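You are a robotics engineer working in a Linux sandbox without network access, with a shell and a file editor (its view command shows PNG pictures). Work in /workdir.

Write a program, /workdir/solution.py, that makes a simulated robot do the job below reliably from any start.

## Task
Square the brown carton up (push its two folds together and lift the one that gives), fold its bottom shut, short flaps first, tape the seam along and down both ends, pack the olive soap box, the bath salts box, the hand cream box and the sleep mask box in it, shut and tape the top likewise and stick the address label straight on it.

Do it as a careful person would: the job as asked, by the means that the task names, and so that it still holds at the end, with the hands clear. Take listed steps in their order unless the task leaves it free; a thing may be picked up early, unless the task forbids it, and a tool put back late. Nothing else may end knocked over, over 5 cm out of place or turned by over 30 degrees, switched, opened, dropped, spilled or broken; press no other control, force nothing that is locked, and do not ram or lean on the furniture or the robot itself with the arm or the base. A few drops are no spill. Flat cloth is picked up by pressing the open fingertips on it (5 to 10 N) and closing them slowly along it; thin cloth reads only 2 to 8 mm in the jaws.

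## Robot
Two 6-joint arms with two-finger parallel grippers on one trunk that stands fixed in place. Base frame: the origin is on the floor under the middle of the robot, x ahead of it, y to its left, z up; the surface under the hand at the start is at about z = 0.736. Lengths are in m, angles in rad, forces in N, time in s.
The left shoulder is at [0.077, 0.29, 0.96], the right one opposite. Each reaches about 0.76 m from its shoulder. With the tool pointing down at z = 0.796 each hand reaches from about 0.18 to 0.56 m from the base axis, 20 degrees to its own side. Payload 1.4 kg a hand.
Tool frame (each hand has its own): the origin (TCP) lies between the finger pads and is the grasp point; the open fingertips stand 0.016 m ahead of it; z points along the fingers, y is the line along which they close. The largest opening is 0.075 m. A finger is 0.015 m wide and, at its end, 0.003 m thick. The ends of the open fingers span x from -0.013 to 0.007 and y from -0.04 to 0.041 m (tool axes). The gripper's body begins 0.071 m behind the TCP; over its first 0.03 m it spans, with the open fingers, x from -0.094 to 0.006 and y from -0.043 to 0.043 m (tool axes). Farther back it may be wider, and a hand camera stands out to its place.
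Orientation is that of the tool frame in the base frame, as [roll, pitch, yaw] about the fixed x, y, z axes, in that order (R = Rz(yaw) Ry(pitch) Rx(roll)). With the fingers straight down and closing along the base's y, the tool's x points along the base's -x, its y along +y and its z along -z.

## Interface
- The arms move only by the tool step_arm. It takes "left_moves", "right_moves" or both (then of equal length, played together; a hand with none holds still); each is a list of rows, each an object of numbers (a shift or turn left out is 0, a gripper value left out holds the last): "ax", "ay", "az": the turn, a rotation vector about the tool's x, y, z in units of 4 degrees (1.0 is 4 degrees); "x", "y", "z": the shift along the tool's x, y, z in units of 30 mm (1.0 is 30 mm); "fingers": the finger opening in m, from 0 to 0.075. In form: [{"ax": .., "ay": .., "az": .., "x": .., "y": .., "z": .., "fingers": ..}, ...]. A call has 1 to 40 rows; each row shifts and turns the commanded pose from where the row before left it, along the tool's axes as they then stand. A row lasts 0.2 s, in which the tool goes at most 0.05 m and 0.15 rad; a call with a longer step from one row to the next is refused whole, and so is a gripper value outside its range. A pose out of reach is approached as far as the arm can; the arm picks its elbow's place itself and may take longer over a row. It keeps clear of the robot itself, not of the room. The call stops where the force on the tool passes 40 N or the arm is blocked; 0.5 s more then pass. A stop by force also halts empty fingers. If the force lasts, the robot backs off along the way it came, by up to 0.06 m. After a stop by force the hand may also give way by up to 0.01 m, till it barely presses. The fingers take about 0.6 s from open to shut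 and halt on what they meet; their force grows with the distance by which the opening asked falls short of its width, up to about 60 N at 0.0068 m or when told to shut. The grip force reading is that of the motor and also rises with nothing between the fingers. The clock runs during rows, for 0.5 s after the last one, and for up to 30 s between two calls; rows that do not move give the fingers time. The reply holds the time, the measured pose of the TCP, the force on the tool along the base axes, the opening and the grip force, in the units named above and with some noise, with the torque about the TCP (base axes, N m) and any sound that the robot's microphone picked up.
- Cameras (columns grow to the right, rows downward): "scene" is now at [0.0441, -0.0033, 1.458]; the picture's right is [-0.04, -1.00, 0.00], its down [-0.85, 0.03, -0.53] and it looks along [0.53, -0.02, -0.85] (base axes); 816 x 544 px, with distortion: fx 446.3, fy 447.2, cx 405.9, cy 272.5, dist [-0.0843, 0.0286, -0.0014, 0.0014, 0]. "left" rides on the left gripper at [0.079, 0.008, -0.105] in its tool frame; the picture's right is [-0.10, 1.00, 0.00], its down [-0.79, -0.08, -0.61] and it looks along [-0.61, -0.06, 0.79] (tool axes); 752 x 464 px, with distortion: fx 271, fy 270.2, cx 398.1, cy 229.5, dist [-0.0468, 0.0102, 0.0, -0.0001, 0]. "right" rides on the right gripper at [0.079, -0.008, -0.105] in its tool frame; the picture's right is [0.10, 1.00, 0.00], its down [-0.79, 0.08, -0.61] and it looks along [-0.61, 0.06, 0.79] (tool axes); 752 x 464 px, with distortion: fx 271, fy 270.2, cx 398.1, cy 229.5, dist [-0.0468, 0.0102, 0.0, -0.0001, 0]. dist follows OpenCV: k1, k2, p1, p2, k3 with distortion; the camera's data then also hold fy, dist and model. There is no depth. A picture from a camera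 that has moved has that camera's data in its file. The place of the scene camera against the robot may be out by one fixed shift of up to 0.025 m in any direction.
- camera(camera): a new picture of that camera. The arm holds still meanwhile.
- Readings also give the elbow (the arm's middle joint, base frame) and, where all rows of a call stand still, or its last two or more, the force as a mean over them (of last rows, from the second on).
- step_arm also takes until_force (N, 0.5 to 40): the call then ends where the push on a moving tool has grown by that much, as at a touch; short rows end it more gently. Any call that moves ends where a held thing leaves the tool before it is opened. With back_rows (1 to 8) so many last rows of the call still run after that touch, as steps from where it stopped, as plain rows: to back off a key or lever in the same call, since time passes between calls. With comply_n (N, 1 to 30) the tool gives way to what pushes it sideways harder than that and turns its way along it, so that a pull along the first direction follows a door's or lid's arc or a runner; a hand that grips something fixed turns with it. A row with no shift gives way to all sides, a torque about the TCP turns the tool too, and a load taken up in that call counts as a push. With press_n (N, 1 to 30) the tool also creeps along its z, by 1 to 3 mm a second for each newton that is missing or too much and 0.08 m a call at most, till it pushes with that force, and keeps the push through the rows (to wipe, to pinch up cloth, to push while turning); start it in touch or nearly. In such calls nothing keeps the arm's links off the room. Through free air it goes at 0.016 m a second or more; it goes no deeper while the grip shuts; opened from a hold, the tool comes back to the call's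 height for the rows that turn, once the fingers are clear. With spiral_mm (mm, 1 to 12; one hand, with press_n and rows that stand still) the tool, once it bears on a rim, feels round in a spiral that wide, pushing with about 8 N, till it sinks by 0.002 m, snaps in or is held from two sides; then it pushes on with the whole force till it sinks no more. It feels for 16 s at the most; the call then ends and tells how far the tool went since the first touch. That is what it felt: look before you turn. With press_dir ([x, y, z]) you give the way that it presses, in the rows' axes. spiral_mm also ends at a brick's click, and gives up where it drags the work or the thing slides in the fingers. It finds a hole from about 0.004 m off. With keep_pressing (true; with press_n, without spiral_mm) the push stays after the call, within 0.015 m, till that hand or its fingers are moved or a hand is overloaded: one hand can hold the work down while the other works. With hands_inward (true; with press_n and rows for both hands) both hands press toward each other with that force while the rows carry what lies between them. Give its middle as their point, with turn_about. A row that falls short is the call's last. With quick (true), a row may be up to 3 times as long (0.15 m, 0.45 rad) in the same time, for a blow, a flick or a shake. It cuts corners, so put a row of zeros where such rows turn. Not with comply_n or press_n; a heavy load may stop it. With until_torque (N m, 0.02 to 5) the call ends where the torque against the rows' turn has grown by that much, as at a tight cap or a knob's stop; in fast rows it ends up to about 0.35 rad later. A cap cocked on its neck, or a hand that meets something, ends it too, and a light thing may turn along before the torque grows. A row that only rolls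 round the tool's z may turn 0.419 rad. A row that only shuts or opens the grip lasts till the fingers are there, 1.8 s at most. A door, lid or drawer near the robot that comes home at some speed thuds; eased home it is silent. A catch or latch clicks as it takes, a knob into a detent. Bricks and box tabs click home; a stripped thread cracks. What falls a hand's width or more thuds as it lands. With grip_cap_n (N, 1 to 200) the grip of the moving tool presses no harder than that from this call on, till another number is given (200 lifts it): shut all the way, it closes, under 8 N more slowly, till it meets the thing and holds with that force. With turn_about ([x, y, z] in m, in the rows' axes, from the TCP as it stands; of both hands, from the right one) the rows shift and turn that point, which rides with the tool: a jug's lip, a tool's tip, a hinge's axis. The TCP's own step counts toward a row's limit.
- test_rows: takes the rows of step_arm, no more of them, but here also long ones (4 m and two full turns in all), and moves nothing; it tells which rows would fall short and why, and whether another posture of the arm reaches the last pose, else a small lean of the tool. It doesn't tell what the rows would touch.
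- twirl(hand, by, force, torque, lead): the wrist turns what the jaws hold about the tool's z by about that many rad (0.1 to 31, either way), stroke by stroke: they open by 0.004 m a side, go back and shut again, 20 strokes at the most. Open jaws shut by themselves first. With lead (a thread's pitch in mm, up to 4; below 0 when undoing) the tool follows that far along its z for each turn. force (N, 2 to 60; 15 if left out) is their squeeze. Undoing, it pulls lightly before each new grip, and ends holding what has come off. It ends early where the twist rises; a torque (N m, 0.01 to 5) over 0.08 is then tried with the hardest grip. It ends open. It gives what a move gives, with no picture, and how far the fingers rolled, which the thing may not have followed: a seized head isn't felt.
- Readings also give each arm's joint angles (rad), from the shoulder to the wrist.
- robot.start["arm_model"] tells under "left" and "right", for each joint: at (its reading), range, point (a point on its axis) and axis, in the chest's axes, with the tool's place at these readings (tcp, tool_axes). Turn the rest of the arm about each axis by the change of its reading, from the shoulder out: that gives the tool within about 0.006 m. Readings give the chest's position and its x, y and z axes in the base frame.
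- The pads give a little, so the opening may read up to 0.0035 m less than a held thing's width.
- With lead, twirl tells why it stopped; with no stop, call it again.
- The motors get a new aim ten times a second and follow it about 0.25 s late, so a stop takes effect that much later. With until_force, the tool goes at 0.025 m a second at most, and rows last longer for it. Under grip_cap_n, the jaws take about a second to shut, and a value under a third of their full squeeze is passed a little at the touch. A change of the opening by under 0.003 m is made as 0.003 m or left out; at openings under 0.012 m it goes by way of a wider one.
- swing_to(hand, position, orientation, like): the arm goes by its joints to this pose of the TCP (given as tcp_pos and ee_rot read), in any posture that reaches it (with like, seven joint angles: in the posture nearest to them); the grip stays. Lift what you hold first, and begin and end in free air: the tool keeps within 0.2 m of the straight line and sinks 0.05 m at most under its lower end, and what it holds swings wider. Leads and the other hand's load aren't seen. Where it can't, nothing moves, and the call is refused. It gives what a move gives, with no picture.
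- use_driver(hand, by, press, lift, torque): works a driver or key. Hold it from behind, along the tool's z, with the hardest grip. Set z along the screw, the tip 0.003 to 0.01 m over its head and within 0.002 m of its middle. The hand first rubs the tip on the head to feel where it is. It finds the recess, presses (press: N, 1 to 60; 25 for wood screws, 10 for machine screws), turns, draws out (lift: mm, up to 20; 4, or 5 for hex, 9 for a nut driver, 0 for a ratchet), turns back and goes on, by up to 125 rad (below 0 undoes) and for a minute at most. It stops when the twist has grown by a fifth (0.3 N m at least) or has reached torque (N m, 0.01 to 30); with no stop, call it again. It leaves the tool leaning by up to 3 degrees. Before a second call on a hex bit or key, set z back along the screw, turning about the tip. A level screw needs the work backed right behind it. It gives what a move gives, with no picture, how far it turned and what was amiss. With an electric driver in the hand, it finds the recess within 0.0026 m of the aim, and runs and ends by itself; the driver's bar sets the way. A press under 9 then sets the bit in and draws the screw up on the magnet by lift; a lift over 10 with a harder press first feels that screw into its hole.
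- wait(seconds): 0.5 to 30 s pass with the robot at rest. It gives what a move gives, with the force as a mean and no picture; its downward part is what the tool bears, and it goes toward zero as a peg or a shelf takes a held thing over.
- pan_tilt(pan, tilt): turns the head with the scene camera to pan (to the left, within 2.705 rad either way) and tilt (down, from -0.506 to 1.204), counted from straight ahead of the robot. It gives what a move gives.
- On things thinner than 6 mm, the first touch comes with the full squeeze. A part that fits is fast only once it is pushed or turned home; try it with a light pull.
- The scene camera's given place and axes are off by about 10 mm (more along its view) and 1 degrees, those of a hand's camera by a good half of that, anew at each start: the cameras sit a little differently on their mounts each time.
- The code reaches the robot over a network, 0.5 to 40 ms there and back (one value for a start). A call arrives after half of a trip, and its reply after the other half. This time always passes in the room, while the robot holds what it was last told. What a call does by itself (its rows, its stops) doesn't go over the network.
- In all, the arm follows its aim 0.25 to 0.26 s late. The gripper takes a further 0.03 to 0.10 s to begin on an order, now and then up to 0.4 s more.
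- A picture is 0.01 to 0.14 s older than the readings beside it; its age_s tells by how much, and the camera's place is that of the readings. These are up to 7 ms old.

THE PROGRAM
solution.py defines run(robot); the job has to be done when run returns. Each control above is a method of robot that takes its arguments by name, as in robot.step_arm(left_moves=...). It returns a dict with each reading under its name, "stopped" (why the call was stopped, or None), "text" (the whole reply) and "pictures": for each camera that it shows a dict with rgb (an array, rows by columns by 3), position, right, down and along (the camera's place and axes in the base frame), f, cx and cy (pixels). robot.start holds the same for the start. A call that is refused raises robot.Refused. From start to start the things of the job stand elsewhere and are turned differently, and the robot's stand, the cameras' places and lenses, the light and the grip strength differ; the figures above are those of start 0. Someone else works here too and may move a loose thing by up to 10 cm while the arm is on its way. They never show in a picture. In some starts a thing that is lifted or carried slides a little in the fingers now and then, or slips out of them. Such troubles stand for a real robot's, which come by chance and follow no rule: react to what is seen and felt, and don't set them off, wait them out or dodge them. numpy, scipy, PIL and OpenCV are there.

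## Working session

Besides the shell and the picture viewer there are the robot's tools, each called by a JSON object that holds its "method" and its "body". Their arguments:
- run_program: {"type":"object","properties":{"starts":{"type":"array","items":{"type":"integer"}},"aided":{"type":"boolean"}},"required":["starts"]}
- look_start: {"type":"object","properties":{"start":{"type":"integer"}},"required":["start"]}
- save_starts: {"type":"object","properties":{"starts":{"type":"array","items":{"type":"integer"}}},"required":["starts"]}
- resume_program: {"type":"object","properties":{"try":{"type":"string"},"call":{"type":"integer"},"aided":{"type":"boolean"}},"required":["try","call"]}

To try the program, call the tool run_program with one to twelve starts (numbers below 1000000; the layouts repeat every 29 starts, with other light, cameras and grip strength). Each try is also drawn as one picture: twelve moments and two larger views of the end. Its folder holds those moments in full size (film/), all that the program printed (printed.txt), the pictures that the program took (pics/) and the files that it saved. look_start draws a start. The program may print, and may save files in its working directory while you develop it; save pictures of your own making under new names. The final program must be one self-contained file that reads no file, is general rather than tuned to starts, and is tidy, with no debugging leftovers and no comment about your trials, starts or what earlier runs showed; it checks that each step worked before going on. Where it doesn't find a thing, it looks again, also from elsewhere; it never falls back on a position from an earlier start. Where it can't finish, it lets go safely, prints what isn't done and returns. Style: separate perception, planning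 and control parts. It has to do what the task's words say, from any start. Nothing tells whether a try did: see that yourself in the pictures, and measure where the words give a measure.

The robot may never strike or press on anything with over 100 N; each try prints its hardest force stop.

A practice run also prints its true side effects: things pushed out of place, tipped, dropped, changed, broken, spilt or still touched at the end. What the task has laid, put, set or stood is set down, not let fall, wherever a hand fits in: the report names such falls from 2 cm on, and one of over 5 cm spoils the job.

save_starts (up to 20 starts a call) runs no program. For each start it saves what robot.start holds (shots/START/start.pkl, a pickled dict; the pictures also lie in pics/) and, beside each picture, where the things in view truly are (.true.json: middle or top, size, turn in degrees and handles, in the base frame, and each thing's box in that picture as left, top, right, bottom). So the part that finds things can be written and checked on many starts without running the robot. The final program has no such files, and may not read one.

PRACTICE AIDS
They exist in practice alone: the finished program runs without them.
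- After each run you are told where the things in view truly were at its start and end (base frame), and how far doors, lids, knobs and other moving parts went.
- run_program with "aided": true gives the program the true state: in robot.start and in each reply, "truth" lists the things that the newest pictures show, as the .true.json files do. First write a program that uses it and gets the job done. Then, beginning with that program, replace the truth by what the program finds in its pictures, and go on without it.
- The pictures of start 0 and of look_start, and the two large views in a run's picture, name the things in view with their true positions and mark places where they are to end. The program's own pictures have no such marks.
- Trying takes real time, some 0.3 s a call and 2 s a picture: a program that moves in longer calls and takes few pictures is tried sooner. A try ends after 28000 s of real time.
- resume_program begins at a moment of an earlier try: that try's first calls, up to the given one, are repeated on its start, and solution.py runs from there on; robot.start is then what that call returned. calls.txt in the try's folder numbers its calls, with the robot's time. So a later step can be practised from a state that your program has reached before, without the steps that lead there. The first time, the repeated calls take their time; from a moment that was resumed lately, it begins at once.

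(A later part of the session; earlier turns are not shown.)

{"method": "run_program", "body": {"starts": [1010,1047,1062,1006,1013,1014,1016,1019,1020,1021,1022], "aided": true}}

```text
start 1010: the program ran to its end; ended at 1437 s after 746 calls; force stops 0; side effects: none; picture: runs/120_start1010/film.png
truly, at the start (base frame, m): brown carton middle [0.478, -0.053, 0.74], turned -90.0 degrees; olive soap box middle [0.36, 0.19, 0.752], turned -108.0 degrees; brown carton inside top [0.433, -0.053, 0.821], turned -90.0 degrees; bath salts box middle [0.41, 0.337, 0.757], turned -178.0 degrees; hand cream box middle [0.483, 0.135, 0.752], turned -180.0 degrees; sleep mask box middle [0.51, 0.289, 0.75], turned -109.0 degrees; address label middle [0.593, 0.156, 0.813], turned -90.0 degrees; brown carton left bottom flap middle [0.39, -0.023, 0.746], turned to 0.0 degrees (shut 90.0, open 0.0); brown carton front bottom flap middle [0.386, -0.053, 0.74], turned to 0.0 degrees (shut 90.0, open 0.0); brown carton back bottom flap middle [0.386, -0.213, 0.749], turned to 0.0 degrees (shut 90.0, open 0.0); twine spool middle [0.459, 0.407, 0.784], turned -90.0 degrees; brown carton left wall middle [0.478, -0.023, 0.746], turned to 2.0 degrees (shut 90.0, open 0.0); brown carton back wall middle [0.477, -0.213, 0.749], turned to 178.0 degrees (shut 90.0, open 0.0); brown carton left top flap middle [0.565, -0.024, 0.746], turned to 0.0 degrees (shut 90.0, open 0.0); brown carton front top flap middle [0.569, -0.054, 0.74], turned to 0.0 degrees (shut 90.0, open 0.0); brown carton back top flap middle [0.569, -0.214, 0.749], turned to 0.0 degrees (shut 90.0, open 0.0)
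truly, at the end (base frame, m): brown carton middle [0.48, -0.122, 0.79], turned -60.0 degrees; address label middle [0.375, -0.182, 0.843], turned -148.0 degrees; red tape gun middle [0.502, -0.439, 0.767], turned 5.0 degrees; brown carton right top flap middle [0.445, -0.225, 0.837], turned to 90.0 degrees (shut 90.0, open 0.0); note pad middle [0.446, -0.663, 0.744], turned -98.0 degrees; brown carton right wall middle [0.465, -0.26, 0.79], turned to 89.6 degrees (shut 90.0, open 0.0); brown carton back top flap middle [0.374, -0.184, 0.841], turned to 90.2 degrees (shut 90.0, open 0.0); brown carton back wall middle [0.339, -0.204, 0.79], turned to 90.4 degrees (shut 90.0, open 0.0); brown carton front top flap middle [0.445, -0.142, 0.841], turned to 90.2 degrees (shut 90.0, open 0.0); brown carton left top flap middle [0.374, -0.101, 0.837], turned to 90.0 degrees (shut 90.0, open 0.0); toilet roll middle [0.676, -0.674, 0.786], turned -60.0 degrees
truly, parts that move: brown carton left bottom flap turns from 90 (shut) to 0 (open) degrees: 0 at the start, -40 to 130 on the way, 89.7 at the end; brown carton front bottom flap turns from 90 (shut) to 0 (open) degrees: 0 at the start, -4.2 to 90.3 on the way, 89.9 at the end; brown carton back bottom flap turns from 90 (shut) to 0 (open) degrees: 0 at the start, -1.4 to 90.3 on the way, 90 at the end; brown carton left wall turns from 90 (shut) to 0 (open) degrees: 2 at the start, 2 to 135 on the way, 89.6 at the end; brown carton back wall turns from 90 (shut) to 0 (open) degrees: 178 at the start, 45 to 178 on the way, 90.4 at the end; brown carton left top flap turns from 90 (shut) to 0 (open) degrees: 0 at the start, -6.1 to 131.2 on the way, 90 at the end; brown carton front top flap turns from 90 (shut) to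 0 (open) degrees: 0 at the start, -4.5 to 90.3 on the way, 90.2 at the end; brown carton back top flap turns from 90 (shut) to 0 (open) degrees: 0 at the start, -2.9 to 90.3 on the way, 90.2 at the end

start 1047: the program ran to its end; ended at 1577 s after 854 calls; force stops 0; side effects: none; picture: runs/120_start1047/film.png
truly, at the start (base frame, m): brown carton middle [0.402, -0.277, 0.737], turned -98.0 degrees; olive soap box middle [0.38, 0.002, 0.749], turned 7.0 degrees; brown carton inside top [0.358, -0.271, 0.819], turned -98.0 degrees; bath salts box middle [0.526, 0.123, 0.754], turned 6.0 degrees; hand cream box middle [0.365, -0.089, 0.749], turned 144.0 degrees; sleep mask box middle [0.411, 0.133, 0.748], turned 153.0 degrees; address label middle [0.631, -0.038, 0.81], turned -83.0 degrees; brown carton left bottom flap middle [0.32, -0.235, 0.744], turned to 0.0 degrees (shut 90.0, open 0.0); brown carton left wall middle [0.407, -0.247, 0.744], turned to 2.0 degrees (shut 90.0, open 0.0); brown carton front bottom flap middle [0.312, -0.264, 0.737], turned to 0.0 degrees (shut 90.0, open 0.0); brown carton left top flap middle [0.493, -0.259, 0.744], turned to 0.0 degrees (shut 90.0, open 0.0); brown carton front top flap middle [0.493, -0.289, 0.737], turned to 0.0 degrees (shut 90.0, open 0.0); brown carton back wall middle [0.381, -0.435, 0.747], turned to 178.0 degrees (shut 90.0, open 0.0); brown carton back bottom flap middle [0.29, -0.423, 0.747], turned to 0.0 degrees (shut 90.0, open 0.0); twine spool middle [0.481, 0.225, 0.777], turned -96.0 degrees; brown carton back top flap middle [0.471, -0.448, 0.747], turned to 0.0 degrees (shut 90.0, open 0.0)
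truly, at the end (base frame, m): brown carton middle [0.443, -0.175, 0.788], turned -82.0 degrees; address label middle [0.334, -0.194, 0.84], turned -171.0 degrees; red tape gun middle [0.438, -0.631, 0.764], turned 5.0 degrees; brown carton right top flap middle [0.372, -0.258, 0.834], turned to 90.0 degrees (shut 90.0, open 0.0); brown carton right wall middle [0.378, -0.298, 0.788], turned to 89.3 degrees (shut 90.0, open 0.0); brown carton back top flap middle [0.322, -0.194, 0.838], turned to 90.2 degrees (shut 90.0, open 0.0); brown carton front top flap middle [0.403, -0.181, 0.838], turned to 90.2 degrees (shut 90.0, open 0.0); brown carton back wall middle [0.282, -0.2, 0.788], turned to 90.7 degrees (shut 90.0, open 0.0); note pad middle [0.353, -0.838, 0.741], turned -104.0 degrees; brown carton left top flap middle [0.353, -0.117, 0.834], turned to 90.0 degrees (shut 90.0, open 0.0)
truly, parts that move: brown carton left bottom flap turns from 90 (shut) to 0 (open) degrees: 0 at the start, -44.8 to 130.7 on the way, 89.7 at the end; brown carton left wall turns from 90 (shut) to 0 (open) degrees: 2 at the start, 2 to 135 on the way, 89.3 at the end; brown carton front bottom flap turns from 90 (shut) to 0 (open) degrees: 0 at the start, -3.1 to 90.3 on the way, 90 at the end; brown carton left top flap turns from 90 (shut) to 0 (open) degrees: 0 at the start, -5.1 to 124.1 on the way, 90 at the end; brown carton front top flap turns from 90 (shut) to 0 (open) degrees: 0 at the start, -2.6 to 90.3 on the way, 90.2 at the end; brown carton back wall turns from 90 (shut) to 0 (open) degrees: 178 at the start, 45 to 178 on the way, 90.7 at the end; brown carton back bottom flap turns from 90 (shut) to 0 (open) degrees: 0 at the start, -1.6 to 90.3 on the way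, 90 at the end; brown carton back top flap turns from 90 (shut) to 0 (open) degrees: 0 at the start, -2.6 to 90.3 on the way, 90.2 at the end
Trouble with packing the olive soap box: an arm was stopped: stopped in row 14 (left hand): the held thing left the tool; the comm

start 1062: the program ran to its end; ended at 1470 s after 824 calls; force stops 0; side effects: none; picture: runs/120_start1062/film.png
truly, at the start (base frame, m): brown carton middle [0.523, -0.16, 0.749], turned -93.0 degrees; olive soap box middle [0.419, 0.041, 0.763], turned -90.0 degrees; brown carton inside top [0.478, -0.157, 0.831], turned -93.0 degrees; bath salts box middle [0.406, 0.131, 0.769], turned 37.0 degrees; hand cream box middle [0.534, 0.005, 0.763], turned 176.0 degrees; sleep mask box middle [0.633, 0.166, 0.761], turned 4.0 degrees; address label middle [0.649, 0.043, 0.822], turned -93.0 degrees; brown carton left bottom flap middle [0.437, -0.125, 0.756], turned to 0.0 degrees (shut 90.0, open 0.0); brown carton front bottom flap middle [0.431, -0.155, 0.749], turned to 0.0 degrees (shut 90.0, open 0.0); brown carton back bottom flap middle [0.422, -0.314, 0.758], turned to 0.0 degrees (shut 90.0, open 0.0); brown carton left wall middle [0.524, -0.13, 0.756], turned to 2.0 degrees (shut 90.0, open 0.0); brown carton back wall middle [0.514, -0.319, 0.758], turned to 178.0 degrees (shut 90.0, open 0.0); twine spool middle [0.529, 0.301, 0.793], turned -93.0 degrees; brown carton left top flap middle [0.612, -0.135, 0.756], turned to 0.0 degrees (shut 90.0, open 0.0); brown carton front top flap middle [0.614, -0.165, 0.749], turned to 0.0 degrees (shut 90.0, open 0.0); brown carton back top flap middle [0.605, -0.325, 0.758], turned to 0.0 degrees (shut 90.0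, open 0.0)
truly, at the end (base frame, m): brown carton middle [0.512, -0.135, 0.8], turned -58.0 degrees; address label middle [0.418, -0.193, 0.852], turned -146.0 degrees; red tape gun middle [0.526, -0.544, 0.776], turned 1.0 degrees; brown carton right top flap middle [0.48, -0.239, 0.846], turned to 90.0 degrees (shut 90.0, open 0.0); brown carton back top flap middle [0.409, -0.201, 0.85], turned to 90.2 degrees (shut 90.0, open 0.0); brown carton right wall middle [0.502, -0.274, 0.8], turned to 89.2 degrees (shut 90.0, open 0.0); brown carton back wall middle [0.374, -0.222, 0.8], turned to 90.8 degrees (shut 90.0, open 0.0); note pad middle [0.458, -0.767, 0.753], turned -101.0 degrees; brown carton front top flap middle [0.478, -0.156, 0.85], turned to 90.2 degrees (shut 90.0, open 0.0)
truly, parts that move: brown carton left bottom flap turns from 90 (shut) to 0 (open) degrees: 0 at the start, -39.8 to 135.2 on the way, 89.7 at the end; brown carton front bottom flap turns from 90 (shut) to 0 (open) degrees: 0 at the start, -2.4 to 90.3 on the way, 90 at the end; brown carton back bottom flap turns from 90 (shut) to 0 (open) degrees: 0 at the start, -1.5 to 90.3 on the way, 90 at the end; brown carton left wall turns from 90 (shut) to 0 (open) degrees: 2 at the start, 2 to 132.6 on the way, 89.2 at the end; brown carton back wall turns from 90 (shut) to 0 (open) degrees: 178 at the start, 47.4 to 178 on the way, 90.8 at the end; brown carton left top flap turns from 90 (shut) to 0 (open) degrees: 0 at the start, -1.4 to 130.7 on the way, 90 at the end; brown carton front top flap turns from 90 (shut) to 0 (open) degrees: 0 at the start, -1.9 to 90.3 on the way, 90.2 at the end; brown carton back top flap turns from 90 (shut) to 0 (open) degrees: 0 at the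 start, -3.1 to 90.3 on the way, 90.2 at the end
Trouble with packing the hand cream box: the left hand has missed its grip.
Trouble with shutting and taping the top: the tape gun in the hand is not to be seen.

start 1006: the program ran to its end; ended at 1259 s after 697 calls; force stops 0; side effects: none; picture: runs/120_start1006/film.png
truly, at the start (base frame, m): brown carton middle [0.466, -0.139, 0.736], turned -92.0 degrees; olive soap box middle [0.479, 0.021, 0.749], turned 20.0 degrees; brown carton inside top [0.421, -0.137, 0.818], turned -92.0 degrees; bath salts box middle [0.316, 0.156, 0.754], turned -100.0 degrees; hand cream box middle [0.355, 0.241, 0.749], turned -4.0 degrees; sleep mask box middle [0.496, 0.174, 0.747], turned -123.0 degrees; address label middle [0.588, 0.067, 0.809], turned -92.0 degrees; brown carton front bottom flap middle [0.374, -0.136, 0.736], turned to 0.0 degrees (shut 90.0, open 0.0); brown carton left bottom flap middle [0.379, -0.106, 0.743], turned to 0.0 degrees (shut 90.0, open 0.0); brown carton left wall middle [0.467, -0.109, 0.743], turned to 2.0 degrees (shut 90.0, open 0.0); brown carton back bottom flap middle [0.369, -0.295, 0.745], turned to 0.0 degrees (shut 90.0, open 0.0); brown carton back wall middle [0.46, -0.299, 0.745], turned to 178.0 degrees (shut 90.0, open 0.0); brown carton left top flap middle [0.554, -0.112, 0.743], turned to 0.0 degrees (shut 90.0, open 0.0); brown carton front top flap middle [0.557, -0.142, 0.736], turned to 0.0 degrees (shut 90.0, open 0.0); brown carton back top flap middle [0.551, -0.302, 0.745], turned to 0.0 degrees (shut 90.0, open 0.0); twine spool middle [0.461, 0.322, 0.781], turned -92.0 degrees
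truly, at the end (base frame, m): brown carton middle [0.494, -0.129, 0.787], turned -59.0 degrees; address label middle [0.399, -0.185, 0.839], turned -147.0 degrees; red tape gun middle [0.477, -0.526, 0.763], turned 4.0 degrees; brown carton right top flap middle [0.462, -0.233, 0.833], turned to 90.0 degrees (shut 90.0, open 0.0); brown carton right wall middle [0.483, -0.268, 0.787], turned to 89.3 degrees (shut 90.0, open 0.0); brown carton back top flap middle [0.39, -0.194, 0.837], turned to 90.2 degrees (shut 90.0, open 0.0); note pad middle [0.415, -0.747, 0.74], turned -100.0 degrees; brown carton back wall middle [0.355, -0.215, 0.787], turned to 90.7 degrees (shut 90.0, open 0.0); brown carton front top flap middle [0.46, -0.15, 0.837], turned to 90.2 degrees (shut 90.0, open 0.0)
truly, parts that move: brown carton front bottom flap turns from 90 (shut) to 0 (open) degrees: 0 at the start, -3.3 to 90.3 on the way, 90 at the end; brown carton left bottom flap turns from 90 (shut) to 0 (open) degrees: 0 at the start, -38.3 to 126.5 on the way, 89.7 at the end; brown carton left wall turns from 90 (shut) to 0 (open) degrees: 2 at the start, 2 to 132.6 on the way, 89.3 at the end; brown carton back bottom flap turns from 90 (shut) to 0 (open) degrees: 0 at the start, -1.4 to 90.3 on the way, 90 at the end; brown carton back wall turns from 90 (shut) to 0 (open) degrees: 178 at the start, 47.4 to 178 on the way, 90.7 at the end; brown carton left top flap turns from 90 (shut) to 0 (open) degrees: 0 at the start, -0.4 to 128.5 on the way, 90 at the end; brown carton front top flap turns from 90 (shut) to 0 (open) degrees: 0 at the start, -1.9 to 90.3 on the way, 90.2 at the end; brown carton back top flap turns from 90 (shut) to 0 (open) degrees: 0 at the start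, -3.1 to 90.3 on the way, 90.2 at the end

start 1013: the program ran to its end; ended at 1093 s after 662 calls; force stops 0; side effects: none; picture: runs/120_start1013/film.png
truly, at the start (base frame, m): brown carton middle [0.491, -0.218, 0.735], turned -114.0 degrees; olive soap box middle [0.293, 0.009, 0.75], turned -36.0 degrees; brown carton inside top [0.45, -0.2, 0.817], turned -114.0 degrees; bath salts box middle [0.297, 0.198, 0.755], turned 178.0 degrees; hand cream box middle [0.438, 0.024, 0.75], turned -84.0 degrees; sleep mask box middle [0.428, 0.132, 0.747], turned 9.0 degrees; address label middle [0.547, 0.047, 0.809], turned -119.0 degrees; brown carton back bottom flap middle [0.343, -0.328, 0.745], turned to 0.0 degrees (shut 90.0, open 0.0); brown carton front bottom flap middle [0.407, -0.181, 0.735], turned to 0.0 degrees (shut 90.0, open 0.0); brown carton right bottom flap middle [0.335, -0.357, 0.738], turned to -0.0 degrees (shut 90.0, open 0.0); brown carton left bottom flap middle [0.422, -0.155, 0.742], turned to 0.0 degrees (shut 90.0, open 0.0); brown carton back wall middle [0.427, -0.364, 0.745], turned to 178.0 degrees (shut 90.0, open 0.0); twine spool middle [0.396, 0.257, 0.779], turned -91.0 degrees; brown carton left wall middle [0.503, -0.19, 0.742], turned to 2.0 degrees (shut 90.0, open 0.0); brown carton back top flap middle [0.511, -0.401, 0.745], turned to 0.0 degrees (shut 90.0, open 0.0); label feeder middle [0.57, 0.035, 0.771], turned -119.0 degrees
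truly, at the end (base frame, m): brown carton middle [0.482, -0.211, 0.786], turned -100.0 degrees; olive soap box middle [0.296, -0.012, 0.75], turned -43.0 degrees; bath salts box middle [0.297, 0.198, 0.755], turned 178.0 degrees; hand cream box middle [0.438, 0.024, 0.75], turned -84.0 degrees; sleep mask box middle [0.428, 0.132, 0.747], turned 9.0 degrees; address label middle [0.547, 0.047, 0.809], turned -119.0 degrees; brown carton left top flap middle [0.422, -0.086, 0.873], turned to -0.3 degrees (shut 90.0, open 0.0); brown carton left wall middle [0.422, -0.087, 0.786], turned to 89.8 degrees (shut 90.0, open 0.0); brown carton back top flap middle [0.322, -0.182, 0.877], turned to 1.1 degrees (shut 90.0, open 0.0); brown carton back wall middle [0.321, -0.182, 0.786], turned to 90.2 degrees (shut 90.0, open 0.0); brown carton left bottom flap middle [0.414, -0.127, 0.739], turned to 89.9 degrees (shut 90.0, open 0.0); brown carton back bottom flap middle [0.361, -0.189, 0.735], turned to 90.2 degrees (shut 90.0, open 0.0); brown carton front top flap middle [0.482, -0.211, 0.877], turned to -0.2 degrees (shut 90.0, open 0.0); twine spool middle [0.396, 0.257, 0.779], turned -91.0 degrees; label feeder middle [0.57, 0.035, 0.771], turned -119.0 degrees; brown carton right bottom flap middle [0.389, -0.267, 0.739], turned to 89.9 degrees (shut 90.0, open 0.0)
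truly, parts that move: brown carton back bottom flap turns from 90 (shut) to 0 (open) degrees: 0 at the start, -4.1 to 90.3 on the way, 90.2 at the end; brown carton front bottom flap turns from 90 (shut) to 0 (open) degrees: 0 at the start, -3.1 to 90.3 on the way, 90.2 at the end; brown carton right bottom flap turns from 90 (shut) to 0 (open) degrees: -0 at the start, -5.6 to 129.1 on the way, 89.9 at the end; brown carton left bottom flap turns from 90 (shut) to 0 (open) degrees: 0 at the start, -43.2 to 132.1 on the way, 89.9 at the end; brown carton back wall turns from 90 (shut) to 0 (open) degrees: 178 at the start, 47.6 to 178 on the way, 90.2 at the end; brown carton left wall turns from 90 (shut) to 0 (open) degrees: 2 at the start, 2 to 132.4 on the way, 89.8 at the end; brown carton back top flap turns from 90 (shut) to 0 (open) degrees: 0 at the start, 0 to 1.3 on the way, 1.1 at the end; brown carton left top flap turns from 90 (shut) to 0 (open) degrees: 0 at the start, -0.3 to 1.1 on the way, -0.3 at the end
Trouble with shutting and taping the bottom: an arm was stopped: stopped in row 6 (right hand): the held thing left the tool; the 
Trouble with packing the olive soap box: an arm was stopped: stopped in row 3 (right hand): the held thing left the tool; the comm
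Trouble with packing the olive soap box: an arm was stopped: stopped in row 3 (right hand): the held thing left the tool; the comm
Trouble with packing the olive soap box: an arm was stopped: stopped in row 3 (right hand): the held thing left the tool; the comm
Trouble with packing the olive soap box: an arm was stopped: stopped in row 3 (right hand): the held thing left the tool; the comm
Trouble with packing the olive soap box: an arm was stopped: stopped in row 3 (right hand): the held thing left the tool; the comm
Trouble with packing the olive soap box: an arm was stopped: stopped in row 3 (right hand): the held thing left the tool; the comm

start 1014: the program ran to its end; ended at 710 s after 341 calls; force stops 0; side effects: none; picture: runs/120_start1014/film.png
truly, at the start (base frame, m): brown carton middle [0.471, -0.213, 0.744], turned -80.0 degrees; olive soap box middle [0.5, 0.076, 0.758], turned 79.0 degrees; brown carton inside top [0.427, -0.22, 0.826], turned -80.0 degrees; bath salts box middle [0.37, -0.016, 0.763], turned -117.0 degrees; hand cream box middle [0.474, -0.027, 0.758], turned 146.0 degrees; sleep mask box middle [0.72, 0.098, 0.756], turned 148.0 degrees; address label middle [0.595, -0.009, 0.818], turned -97.0 degrees; brown carton left bottom flap middle [0.379, -0.198, 0.751], turned to 0.0 degrees (shut 90.0, open 0.0); brown carton front bottom flap middle [0.381, -0.228, 0.744], turned to 0.0 degrees (shut 90.0, open 0.0); brown carton left wall middle [0.466, -0.183, 0.751], turned to 2.0 degrees (shut 90.0, open 0.0); brown carton back bottom flap middle [0.407, -0.386, 0.754], turned to 0.0 degrees (shut 90.0, open 0.0); brown carton back wall middle [0.497, -0.37, 0.754], turned to 178.0 degrees (shut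 90.0, open 0.0); brown carton left top flap middle [0.552, -0.168, 0.751], turned to 0.0 degrees (shut 90.0, open 0.0); brown carton front top flap middle [0.561, -0.198, 0.744], turned to 0.0 degrees (shut 90.0, open 0.0); twine spool middle [0.508, 0.288, 0.789], turned -95.0 degrees; brown carton back top flap middle [0.588, -0.355, 0.754], turned to 0.0 degrees (shut 90.0, open 0.0)
truly, at the end (base frame, m): brown carton middle [0.358, -0.219, 0.874], turned -56.0 degrees; olive soap box middle [0.5, 0.076, 0.758], turned 79.0 degrees; address label middle [0.595, -0.009, 0.818], turned -97.0 degrees; brown carton front bottom flap middle [0.381, -0.203, 0.955], turned to 41.6 degrees (shut 90.0, open 0.0); brown carton right bottom flap middle [0.469, -0.233, 0.922], turned to 88.6 degrees (shut 90.0, open 0.0); brown carton right wall middle [0.491, -0.268, 0.874], turned to 87.7 degrees (shut 90.0, open 0.0); brown carton right top flap middle [0.49, -0.267, 0.787], turned to 0.6 degrees (shut 90.0, open 0.0); brown carton front top flap middle [0.358, -0.219, 0.783], turned to 0.0 degrees (shut 90.0, open 0.0); red tape gun middle [0.653, -0.495, 0.792], turned 113.0 degrees; brown carton back bottom flap middle [0.475, -0.147, 0.955], turned to 42.0 degrees (shut 90.0, open 0.0); note pad middle [0.414, -0.778, 0.748], turned -103.0 degrees; brown carton left bottom flap middle [0.386, -0.117, 0.922], turned to 88.6 degrees (shut 90.0, open 0.0); brown carton back wall middle [0.497, -0.132, 0.874], turned to 92.3 degrees (shut 90.0, open 0.0)
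truly, parts that move: brown carton left bottom flap turns from 90 (shut) to 0 (open) degrees: 0 at the start, -41.5 to 132.9 on the way, 88.6 at the end; brown carton front bottom flap turns from 90 (shut) to 0 (open) degrees: 0 at the start, -3.3 to 74.3 on the way, 41.6 at the end; brown carton left wall turns from 90 (shut) to 0 (open) degrees: 2 at the start, 2 to 133.5 on the way, 87.7 at the end; brown carton back bottom flap turns from 90 (shut) to 0 (open) degrees: 0 at the start, -1.8 to 80.8 on the way, 42 at the end; brown carton back wall turns from 90 (shut) to 0 (open) degrees: 178 at the start, 46.5 to 178 on the way, 92.3 at the end; brown carton left top flap turns from 90 (shut) to 0 (open) degrees: 0 at the start, -0.5 to 1.3 on the way, -0.5 at the end; brown carton front top flap turns from 90 (shut) to 0 (open) degrees: 0 at the start, 0 to 1.9 on the way, 0 at the end; brown carton back top flap turns from 90 (shut) to 0 (open) degrees: 0 at the start, 0 to 0.4 on the way, 0.2 at the end
Trouble with shutting and taping the bottom: an arm was stopped: stopped in row 18 (right hand): the held thing left the tool; the
Trouble with shutting and taping the bottom: the tape gun is not to be seen.
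Trouble with shutting and taping the bottom: the tape gun is not to be seen.
Trouble with shutting and taping the bottom: the tape gun is not to be seen.
Trouble with shutting and taping the bottom: the tape gun is not to be seen.
Trouble with shutting and taping the bottom: the tape gun is not to be seen.

start 1016: the program ran to its end; ended at 1327 s after 734 calls; force stops 0; side effects: none; picture: runs/120_start1016/film.png
truly, at the start (base frame, m): brown carton middle [0.458, -0.155, 0.733], turned -73.0 degrees; olive soap box middle [0.402, 0.045, 0.746], turned -75.0 degrees; brown carton inside top [0.415, -0.168, 0.815], turned -73.0 degrees; bath salts box middle [0.312, 0.086, 0.75], turned -59.0 degrees; hand cream box middle [0.317, 0.202, 0.746], turned 105.0 degrees; sleep mask box middle [0.444, 0.127, 0.744], turned -176.0 degrees; address label middle [0.562, 0.077, 0.807], turned -121.0 degrees; brown carton left bottom flap middle [0.365, -0.152, 0.74], turned to 0.0 degrees (shut 90.0, open 0.0); brown carton front bottom flap middle [0.37, -0.182, 0.733], turned to 0.0 degrees (shut 90.0, open 0.0); brown carton left wall middle [0.449, -0.127, 0.74], turned to 2.0 degrees (shut 90.0, open 0.0); brown carton left top flap middle [0.533, -0.101, 0.74], turned to 0.0 degrees (shut 90.0, open 0.0); brown carton back bottom flap middle [0.417, -0.335, 0.743], turned to 0.0 degrees (shut 90.0, open 0.0); brown carton front top flap middle [0.545, -0.129, 0.733], turned to 0.0 degrees (shut 90.0, open 0.0); twine spool middle [0.411, 0.301, 0.776], turned -89.0 degrees; brown carton back wall middle [0.504, -0.308, 0.743], turned to 178.0 degrees (shut 90.0, open 0.0); label feeder middle [0.584, 0.064, 0.769], turned -121.0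 degrees
truly, at the end (base frame, m): brown carton middle [0.496, -0.137, 0.784], turned -60.0 degrees; address label middle [0.394, -0.199, 0.836], turned -150.0 degrees; red tape gun middle [0.518, -0.508, 0.761], turned 26.0 degrees; brown carton right top flap middle [0.461, -0.24, 0.831], turned to 90.0 degrees (shut 90.0, open 0.0); brown carton back top flap middle [0.39, -0.2, 0.834], turned to 90.3 degrees (shut 90.0, open 0.0); brown carton right wall middle [0.481, -0.275, 0.784], turned to 89.4 degrees (shut 90.0, open 0.0); brown carton back wall middle [0.355, -0.221, 0.784], turned to 90.6 degrees (shut 90.0, open 0.0); note pad middle [0.414, -0.769, 0.738], turned -97.0 degrees; brown carton front top flap middle [0.46, -0.157, 0.834], turned to 90.2 degrees (shut 90.0, open 0.0); brown carton left top flap middle [0.39, -0.117, 0.831], turned to 90.0 degrees (shut 90.0, open 0.0)
truly, parts that move: brown carton left bottom flap turns from 90 (shut) to 0 (open) degrees: 0 at the start, -36.5 to 129.3 on the way, 89.7 at the end; brown carton front bottom flap turns from 90 (shut) to 0 (open) degrees: 0 at the start, -3.3 to 90.3 on the way, 90 at the end; brown carton left wall turns from 90 (shut) to 0 (open) degrees: 2 at the start, 2 to 135 on the way, 89.4 at the end; brown carton left top flap turns from 90 (shut) to 0 (open) degrees: 0 at the start, -4.4 to 131.4 on the way, 90 at the end; brown carton back bottom flap turns from 90 (shut) to 0 (open) degrees: 0 at the start, -1.5 to 90.3 on the way, 90 at the end; brown carton front top flap turns from 90 (shut) to 0 (open) degrees: 0 at the start, -1.7 to 90.3 on the way, 90.2 at the end; brown carton back wall turns from 90 (shut) to 0 (open) degrees: 178 at the start, 45 to 178 on the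 way, 90.6 at the end; brown carton back top flap turns from 90 (shut) to 0 (open) degrees: 0 at the start, -2.7 to 90.3 on the way, 90.3 at the end
Trouble with shutting and taping the bottom: the tape gun in the hand is not to be seen.

start 1019: the program ran to its end; ended at 1398 s after 763 calls; force stops 0; side effects: none; picture: runs/120_start1019/film.png
truly, at the start (base frame, m): brown carton middle [0.474, -0.181, 0.741], turned -88.0 degrees; olive soap box middle [0.349, -0.011, 0.755], turned 148.0 degrees; brown carton inside top [0.429, -0.182, 0.822], turned -88.0 degrees; bath salts box middle [0.313, 0.107, 0.76], turned 126.0 degrees; hand cream box middle [0.467, 0.001, 0.755], turned -37.0 degrees; sleep mask box middle [0.471, 0.157, 0.753], turned 58.0 degrees; address label middle [0.582, 0.032, 0.814], turned -88.0 degrees; brown carton left bottom flap middle [0.385, -0.154, 0.747], turned to 0.0 degrees (shut 90.0, open 0.0); brown carton front bottom flap middle [0.382, -0.184, 0.741], turned to 0.0 degrees (shut 90.0, open 0.0); brown carton back bottom flap middle [0.387, -0.344, 0.75], turned to 0.0 degrees (shut 90.0, open 0.0); brown carton left wall middle [0.473, -0.151, 0.747], turned to 2.0 degrees (shut 90.0, open 0.0); twine spool middle [0.439, 0.278, 0.78], turned -88.0 degrees; brown carton back wall middle [0.479, -0.341, 0.75], turned to 178.0 degrees (shut 90.0, open 0.0); brown carton left top flap middle [0.56, -0.148, 0.747], turned to 0.0 degrees (shut 90.0, open 0.0); brown carton front top flap middle [0.565, -0.178, 0.741], turned to 0.0 degrees (shut 90.0, open 0.0); brown carton back top flap middle [0.57, -0.338, 0.75], turned to 0.0 degrees (shut 90.0, open 0.0)
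truly, at the end (base frame, m): brown carton middle [0.461, -0.2, 0.791], turned -81.0 degrees; address label middle [0.347, -0.22, 0.844], turned -170.0 degrees; brown carton right top flap middle [0.39, -0.283, 0.838], turned to 90.0 degrees (shut 90.0, open 0.0); brown carton right wall middle [0.397, -0.323, 0.791], turned to 89.5 degrees (shut 90.0, open 0.0); red tape gun middle [0.511, -0.567, 0.768], turned 7.0 degrees; brown carton back top flap middle [0.339, -0.219, 0.842], turned to 90.2 degrees (shut 90.0, open 0.0); brown carton front top flap middle [0.42, -0.206, 0.842], turned to 90.2 degrees (shut 90.0, open 0.0); brown carton back wall middle [0.299, -0.225, 0.791], turned to 90.5 degrees (shut 90.0, open 0.0); brown carton left top flap middle [0.369, -0.142, 0.838], turned to 89.9 degrees (shut 90.0, open 0.0); note pad middle [0.463, -0.792, 0.745], turned -96.0 degrees; twine spool middle [0.439, 0.278, 0.78], turned -88.0 degrees
truly, parts that move: brown carton left bottom flap turns from 90 (shut) to 0 (open) degrees: 0 at the start, -38.4 to 132.2 on the way, 89.7 at the end; brown carton front bottom flap turns from 90 (shut) to 0 (open) degrees: 0 at the start, -3 to 90.3 on the way, 90 at the end; brown carton back bottom flap turns from 90 (shut) to 0 (open) degrees: 0 at the start, -1.4 to 90.3 on the way, 90 at the end; brown carton left wall turns from 90 (shut) to 0 (open) degrees: 2 at the start, 2 to 135 on the way, 89.5 at the end; brown carton back wall turns from 90 (shut) to 0 (open) degrees: 178 at the start, 45 to 178 on the way, 90.5 at the end; brown carton left top flap turns from 90 (shut) to 0 (open) degrees: 0 at the start, -2.4 to 123.9 on the way, 89.9 at the end; brown carton front top flap turns from 90 (shut) to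 0 (open) degrees: 0 at the start, -4.6 to 90.3 on the way, 90.2 at the end; brown carton back top flap turns from 90 (shut) to 0 (open) degrees: 0 at the start, -2.4 to 90.3 on the way, 90.2 at the end

start 1020: the program ran to its end; ended at 1534 s after 820 calls; force stops 0; side effects: none; picture: runs/120_start1020/film.png
truly, at the start (base frame, m): brown carton middle [0.502, -0.065, 0.738], turned -82.0 degrees; olive soap box middle [0.446, 0.149, 0.752], turned 52.0 degrees; brown carton inside top [0.458, -0.071, 0.819], turned -82.0 degrees; bath salts box middle [0.442, 0.331, 0.757], turned -39.0 degrees; hand cream box middle [0.545, 0.127, 0.752], turned 59.0 degrees; sleep mask box middle [0.636, 0.297, 0.75], turned -110.0 degrees; address label middle [0.663, 0.133, 0.811], turned -83.0 degrees; brown carton left bottom flap middle [0.412, -0.048, 0.744], turned to 0.0 degrees (shut 90.0, open 0.0); brown carton front bottom flap middle [0.412, -0.078, 0.738], turned to 0.0 degrees (shut 90.0, open 0.0); brown carton back bottom flap middle [0.434, -0.236, 0.747], turned to 0.0 degrees (shut 90.0, open 0.0); brown carton left wall middle [0.498, -0.035, 0.744], turned to 2.0 degrees (shut 90.0, open 0.0); brown carton back wall middle [0.525, -0.224, 0.747], turned to 178.0 degrees (shut 90.0, open 0.0); twine spool middle [0.547, 0.37, 0.783], turned -92.0 degrees; brown carton left top flap middle [0.585, -0.023, 0.744], turned to 0.0 degrees (shut 90.0, open 0.0); brown carton front top flap middle [0.593, -0.053, 0.738], turned to 0.0 degrees (shut 90.0, open 0.0); brown carton back top flap middle [0.615, -0.211, 0.747], turned to 0.0 degrees (shut 90.0, open 0.0)
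truly, at the end (base frame, m): brown carton middle [0.542, -0.15, 0.788], turned -61.0 degrees; address label middle [0.445, -0.201, 0.841], turned -152.0 degrees; brown carton right top flap middle [0.504, -0.252, 0.835], turned to 90.0 degrees (shut 90.0, open 0.0); brown carton back top flap middle [0.434, -0.209, 0.839], turned to 90.2 degrees (shut 90.0, open 0.0); brown carton back wall middle [0.398, -0.229, 0.788], turned to 90.2 degrees (shut 90.0, open 0.0); brown carton right wall middle [0.524, -0.288, 0.788], turned to 89.8 degrees (shut 90.0, open 0.0); note pad middle [0.492, -0.699, 0.742], turned -100.0 degrees; brown carton front top flap middle [0.506, -0.169, 0.839], turned to 90.2 degrees (shut 90.0, open 0.0); red tape gun middle [0.641, -0.45, 0.765], turned -3.0 degrees
truly, parts that move: brown carton left bottom flap turns from 90 (shut) to 0 (open) degrees: 0 at the start, -41.5 to 129.1 on the way, 89.7 at the end; brown carton front bottom flap turns from 90 (shut) to 0 (open) degrees: 0 at the start, -3.2 to 90.3 on the way, 90 at the end; brown carton back bottom flap turns from 90 (shut) to 0 (open) degrees: 0 at the start, -1.5 to 90.3 on the way, 90 at the end; brown carton left wall turns from 90 (shut) to 0 (open) degrees: 2 at the start, 2 to 132.6 on the way, 89.8 at the end; brown carton back wall turns from 90 (shut) to 0 (open) degrees: 178 at the start, 47.4 to 178 on the way, 90.2 at the end; brown carton left top flap turns from 90 (shut) to 0 (open) degrees: 0 at the start, -2.3 to 131.1 on the way, 90 at the end; brown carton front top flap turns from 90 (shut) to 0 (open) degrees: 0 at the start, -2.3 to 90.3 on the way, 90.2 at the end; brown carton back top flap turns from 90 (shut) to 0 (open) degrees: 0 at the start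, -2.6 to 90.3 on the way, 90.2 at the end
Trouble with packing the bath salts box: the bath salts box is not where it was.
Trouble with packing the sleep mask box: an arm was stopped: stopped in row 4 (right hand): the held thing left the tool; the comm

start 1021: the program ran to its end; ended at 1511 s after 904 calls; force stops 0; side effects: none; picture: runs/120_start1021/film.png
truly, at the start (base frame, m): brown carton middle [0.443, -0.179, 0.744], turned -72.0 degrees; olive soap box middle [0.492, 0.085, 0.756], turned -105.0 degrees; brown carton inside top [0.401, -0.193, 0.826], turned -72.0 degrees; bath salts box middle [0.337, 0.239, 0.761], turned -109.0 degrees; hand cream box middle [0.563, 0.266, 0.756], turned -83.0 degrees; sleep mask box middle [0.467, 0.19, 0.754], turned -73.0 degrees; address label middle [0.65, 0.01, 0.817], turned -68.0 degrees; brown carton left bottom flap middle [0.351, -0.178, 0.751], turned to 0.0 degrees (shut 90.0, open 0.0); brown carton front bottom flap middle [0.357, -0.207, 0.744], turned to 0.0 degrees (shut 90.0, open 0.0); brown carton left wall middle [0.434, -0.15, 0.751], turned to 2.0 degrees (shut 90.0, open 0.0); twine spool middle [0.447, 0.334, 0.789], turned -89.0 degrees; brown carton left top flap middle [0.517, -0.123, 0.751], turned to 0.0 degrees (shut 90.0, open 0.0); brown carton front top flap middle [0.53, -0.151, 0.744], turned to 0.0 degrees (shut 90.0, open 0.0); brown carton back bottom flap middle [0.406, -0.359, 0.753], turned to 0.0 degrees (shut 90.0, open 0.0); brown carton back wall middle [0.493, -0.331, 0.753], turned to 178.0 degrees (shut 90.0, open 0.0); brown carton back top flap middle [0.58, -0.303, 0.753], turned to 0.0 degrees (shut 90.0, open 0.0)
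truly, at the end (base frame, m): brown carton middle [0.473, -0.115, 0.794], turned -54.0 degrees; address label middle [0.65, 0.01, 0.817], turned -68.0 degrees; label feeder middle [0.674, 0.02, 0.78], turned -68.0 degrees; brown carton front top flap middle [0.44, -0.139, 0.845], turned to 90.3 degrees (shut 90.0, open 0.0); brown carton right top flap middle [0.449, -0.222, 0.841], turned to 90.0 degrees (shut 90.0, open 0.0); brown carton back top flap middle [0.375, -0.189, 0.845], turned to 90.3 degrees (shut 90.0, open 0.0); brown carton right wall middle [0.474, -0.254, 0.795], turned to 89.2 degrees (shut 90.0, open 0.0); brown carton back wall middle [0.342, -0.213, 0.795], turned to 90.8 degrees (shut 90.0, open 0.0); red tape gun middle [0.473, -0.541, 0.771], turned 36.0 degrees; leaflet middle [0.889, -0.198, 0.875], turned -91.0 degrees; toilet roll middle [0.881, 0.164, 0.791], turned -129.0 degrees; twine spool middle [0.447, 0.334, 0.789], turned -89.0 degrees; note pad middle [0.464, -0.736, 0.748], turned -97.0 degrees
truly, parts that move: brown carton left bottom flap turns from 90 (shut) to 0 (open) degrees: 0 at the start, -39.1 to 132.3 on the way, 89.7 at the end; brown carton front bottom flap turns from 90 (shut) to 0 (open) degrees: 0 at the start, -2.2 to 90.3 on the way, 90 at the end; brown carton left wall turns from 90 (shut) to 0 (open) degrees: 2 at the start, 2 to 132 on the way, 89.2 at the end; brown carton left top flap turns from 90 (shut) to 0 (open) degrees: 0 at the start, -1.4 to 130.7 on the way, 90 at the end; brown carton front top flap turns from 90 (shut) to 0 (open) degrees: 0 at the start, -2.3 to 90.3 on the way, 90.3 at the end; brown carton back bottom flap turns from 90 (shut) to 0 (open) degrees: 0 at the start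, -1.5 to 90.3 on the way, 90 at the end; brown carton back wall turns from 90 (shut) to 0 (open) degrees: 178 at the start, 48 to 178 on the way, 90.8 at the end; brown carton back top flap turns from 90 (shut) to 0 (open) degrees: 0 at the start, -2.8 to 90.3 on the way, 90.3 at the end
Trouble with packing the sleep mask box: an arm was stopped: stopped in row 4 (left hand): the held thing left the tool; the comma
Trouble with shutting and taping the top: the tape does not hold all the way.
Trouble with sticking the label on: the left hand has missed its grip.
Trouble with sticking the label on: the left hand has missed its grip.
Trouble with sticking the label on: the left hand has missed its grip.
Trouble with sticking the label on: the left hand has missed its grip.
Trouble with sticking the label on: the left hand has missed its grip.
Trouble with sticking the label on: the left hand has missed its grip.

start 1022: the program ran to its end; ended at 1388 s after 741 calls; force stops 0; side effects: none; picture: runs/120_start1022/film.png
truly, at the start (base frame, m): brown carton middle [0.39, -0.135, 0.744], turned -87.0 degrees; olive soap box middle [0.34, 0.112, 0.756], turned 162.0 degrees; brown carton inside top [0.345, -0.138, 0.826], turned -87.0 degrees; bath salts box middle [0.647, 0.137, 0.761], turned -68.0 degrees; hand cream box middle [0.493, 0.272, 0.756], turned 65.0 degrees; sleep mask box middle [0.347, 0.201, 0.754], turned -9.0 degrees; address label middle [0.444, 0.111, 0.817], turned -92.0 degrees; brown carton left bottom flap middle [0.301, -0.11, 0.751], turned to 0.0 degrees (shut 90.0, open 0.0); brown carton front bottom flap middle [0.299, -0.14, 0.744], turned to 0.0 degrees (shut 90.0, open 0.0); brown carton left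 wall middle [0.388, -0.105, 0.751], turned to 2.0 degrees (shut 90.0, open 0.0); brown carton left top flap middle [0.476, -0.101, 0.751], turned to 0.0 degrees (shut 90.0, open 0.0); twine spool middle [0.428, 0.365, 0.784], turned -88.0 degrees; brown carton front top flap middle [0.481, -0.131, 0.744], turned to 0.0 degrees (shut 90.0, open 0.0); brown carton back bottom flap middle [0.306, -0.3, 0.754], turned to 0.0 degrees (shut 90.0, open 0.0); brown carton back wall middle [0.398, -0.295, 0.754], turned to 178.0 degrees (shut 90.0, open 0.0); label feeder middle [0.47, 0.11, 0.78], turned -92.0 degrees
truly, at the end (base frame, m): brown carton middle [0.487, -0.119, 0.795], turned -58.0 degrees; address label middle [0.386, -0.182, 0.847], turned -146.0 degrees; red tape gun middle [0.549, -0.468, 0.771], turned 28.0 degrees; brown carton right top flap middle [0.456, -0.224, 0.841], turned to 90.0 degrees (shut 90.0, open 0.0); note pad middle [0.453, -0.704, 0.748], turned -96.0 degrees; brown carton right wall middle [0.477, -0.258, 0.795], turned to 89.2 degrees (shut 90.0, open 0.0); brown carton back top flap middle [0.384, -0.186, 0.845], turned to 90.2 degrees (shut 90.0, open 0.0); brown carton back wall middle [0.349, -0.207, 0.795], turned to 90.8 degrees (shut 90.0, open 0.0); brown carton front top flap middle [0.453, -0.14, 0.845], turned to 90.2 degrees (shut 90.0, open 0.0)
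truly, parts that move: brown carton left bottom flap turns from 90 (shut) to 0 (open) degrees: 0 at the start, -38.3 to 130.7 on the way, 89.7 at the end; brown carton front bottom flap turns from 90 (shut) to 0 (open) degrees: 0 at the start, -3.4 to 90.3 on the way, 90 at the end; brown carton left wall turns from 90 (shut) to 0 (open) degrees: 2 at the start, 2 to 132.1 on the way, 89.2 at the end; brown carton left top flap turns from 90 (shut) to 0 (open) degrees: 0 at the start, -4.3 to 123.7 on the way, 90 at the end; brown carton front top flap turns from 90 (shut) to 0 (open) degrees: 0 at the start, -0.1 to 90.3 on the way, 90.2 at the end; brown carton back bottom flap turns from 90 (shut) to 0 (open) degrees: 0 at the start, -1.1 to 90.3 on the way, 90 at the end; brown carton back wall turns from 90 (shut) to 0 (open) degrees: 178 at the start, 47.9 to 178 on the way, 90.8 at the end; brown carton back top flap turns from 90 (shut) to 0 (open) degrees: 0 at the start, -2.9 to 90.3 on the way, 90.2 at the end
Trouble with packing the sleep mask box: an arm was stopped: stopped in row 5 (left hand): the held thing left the tool; the comma
```

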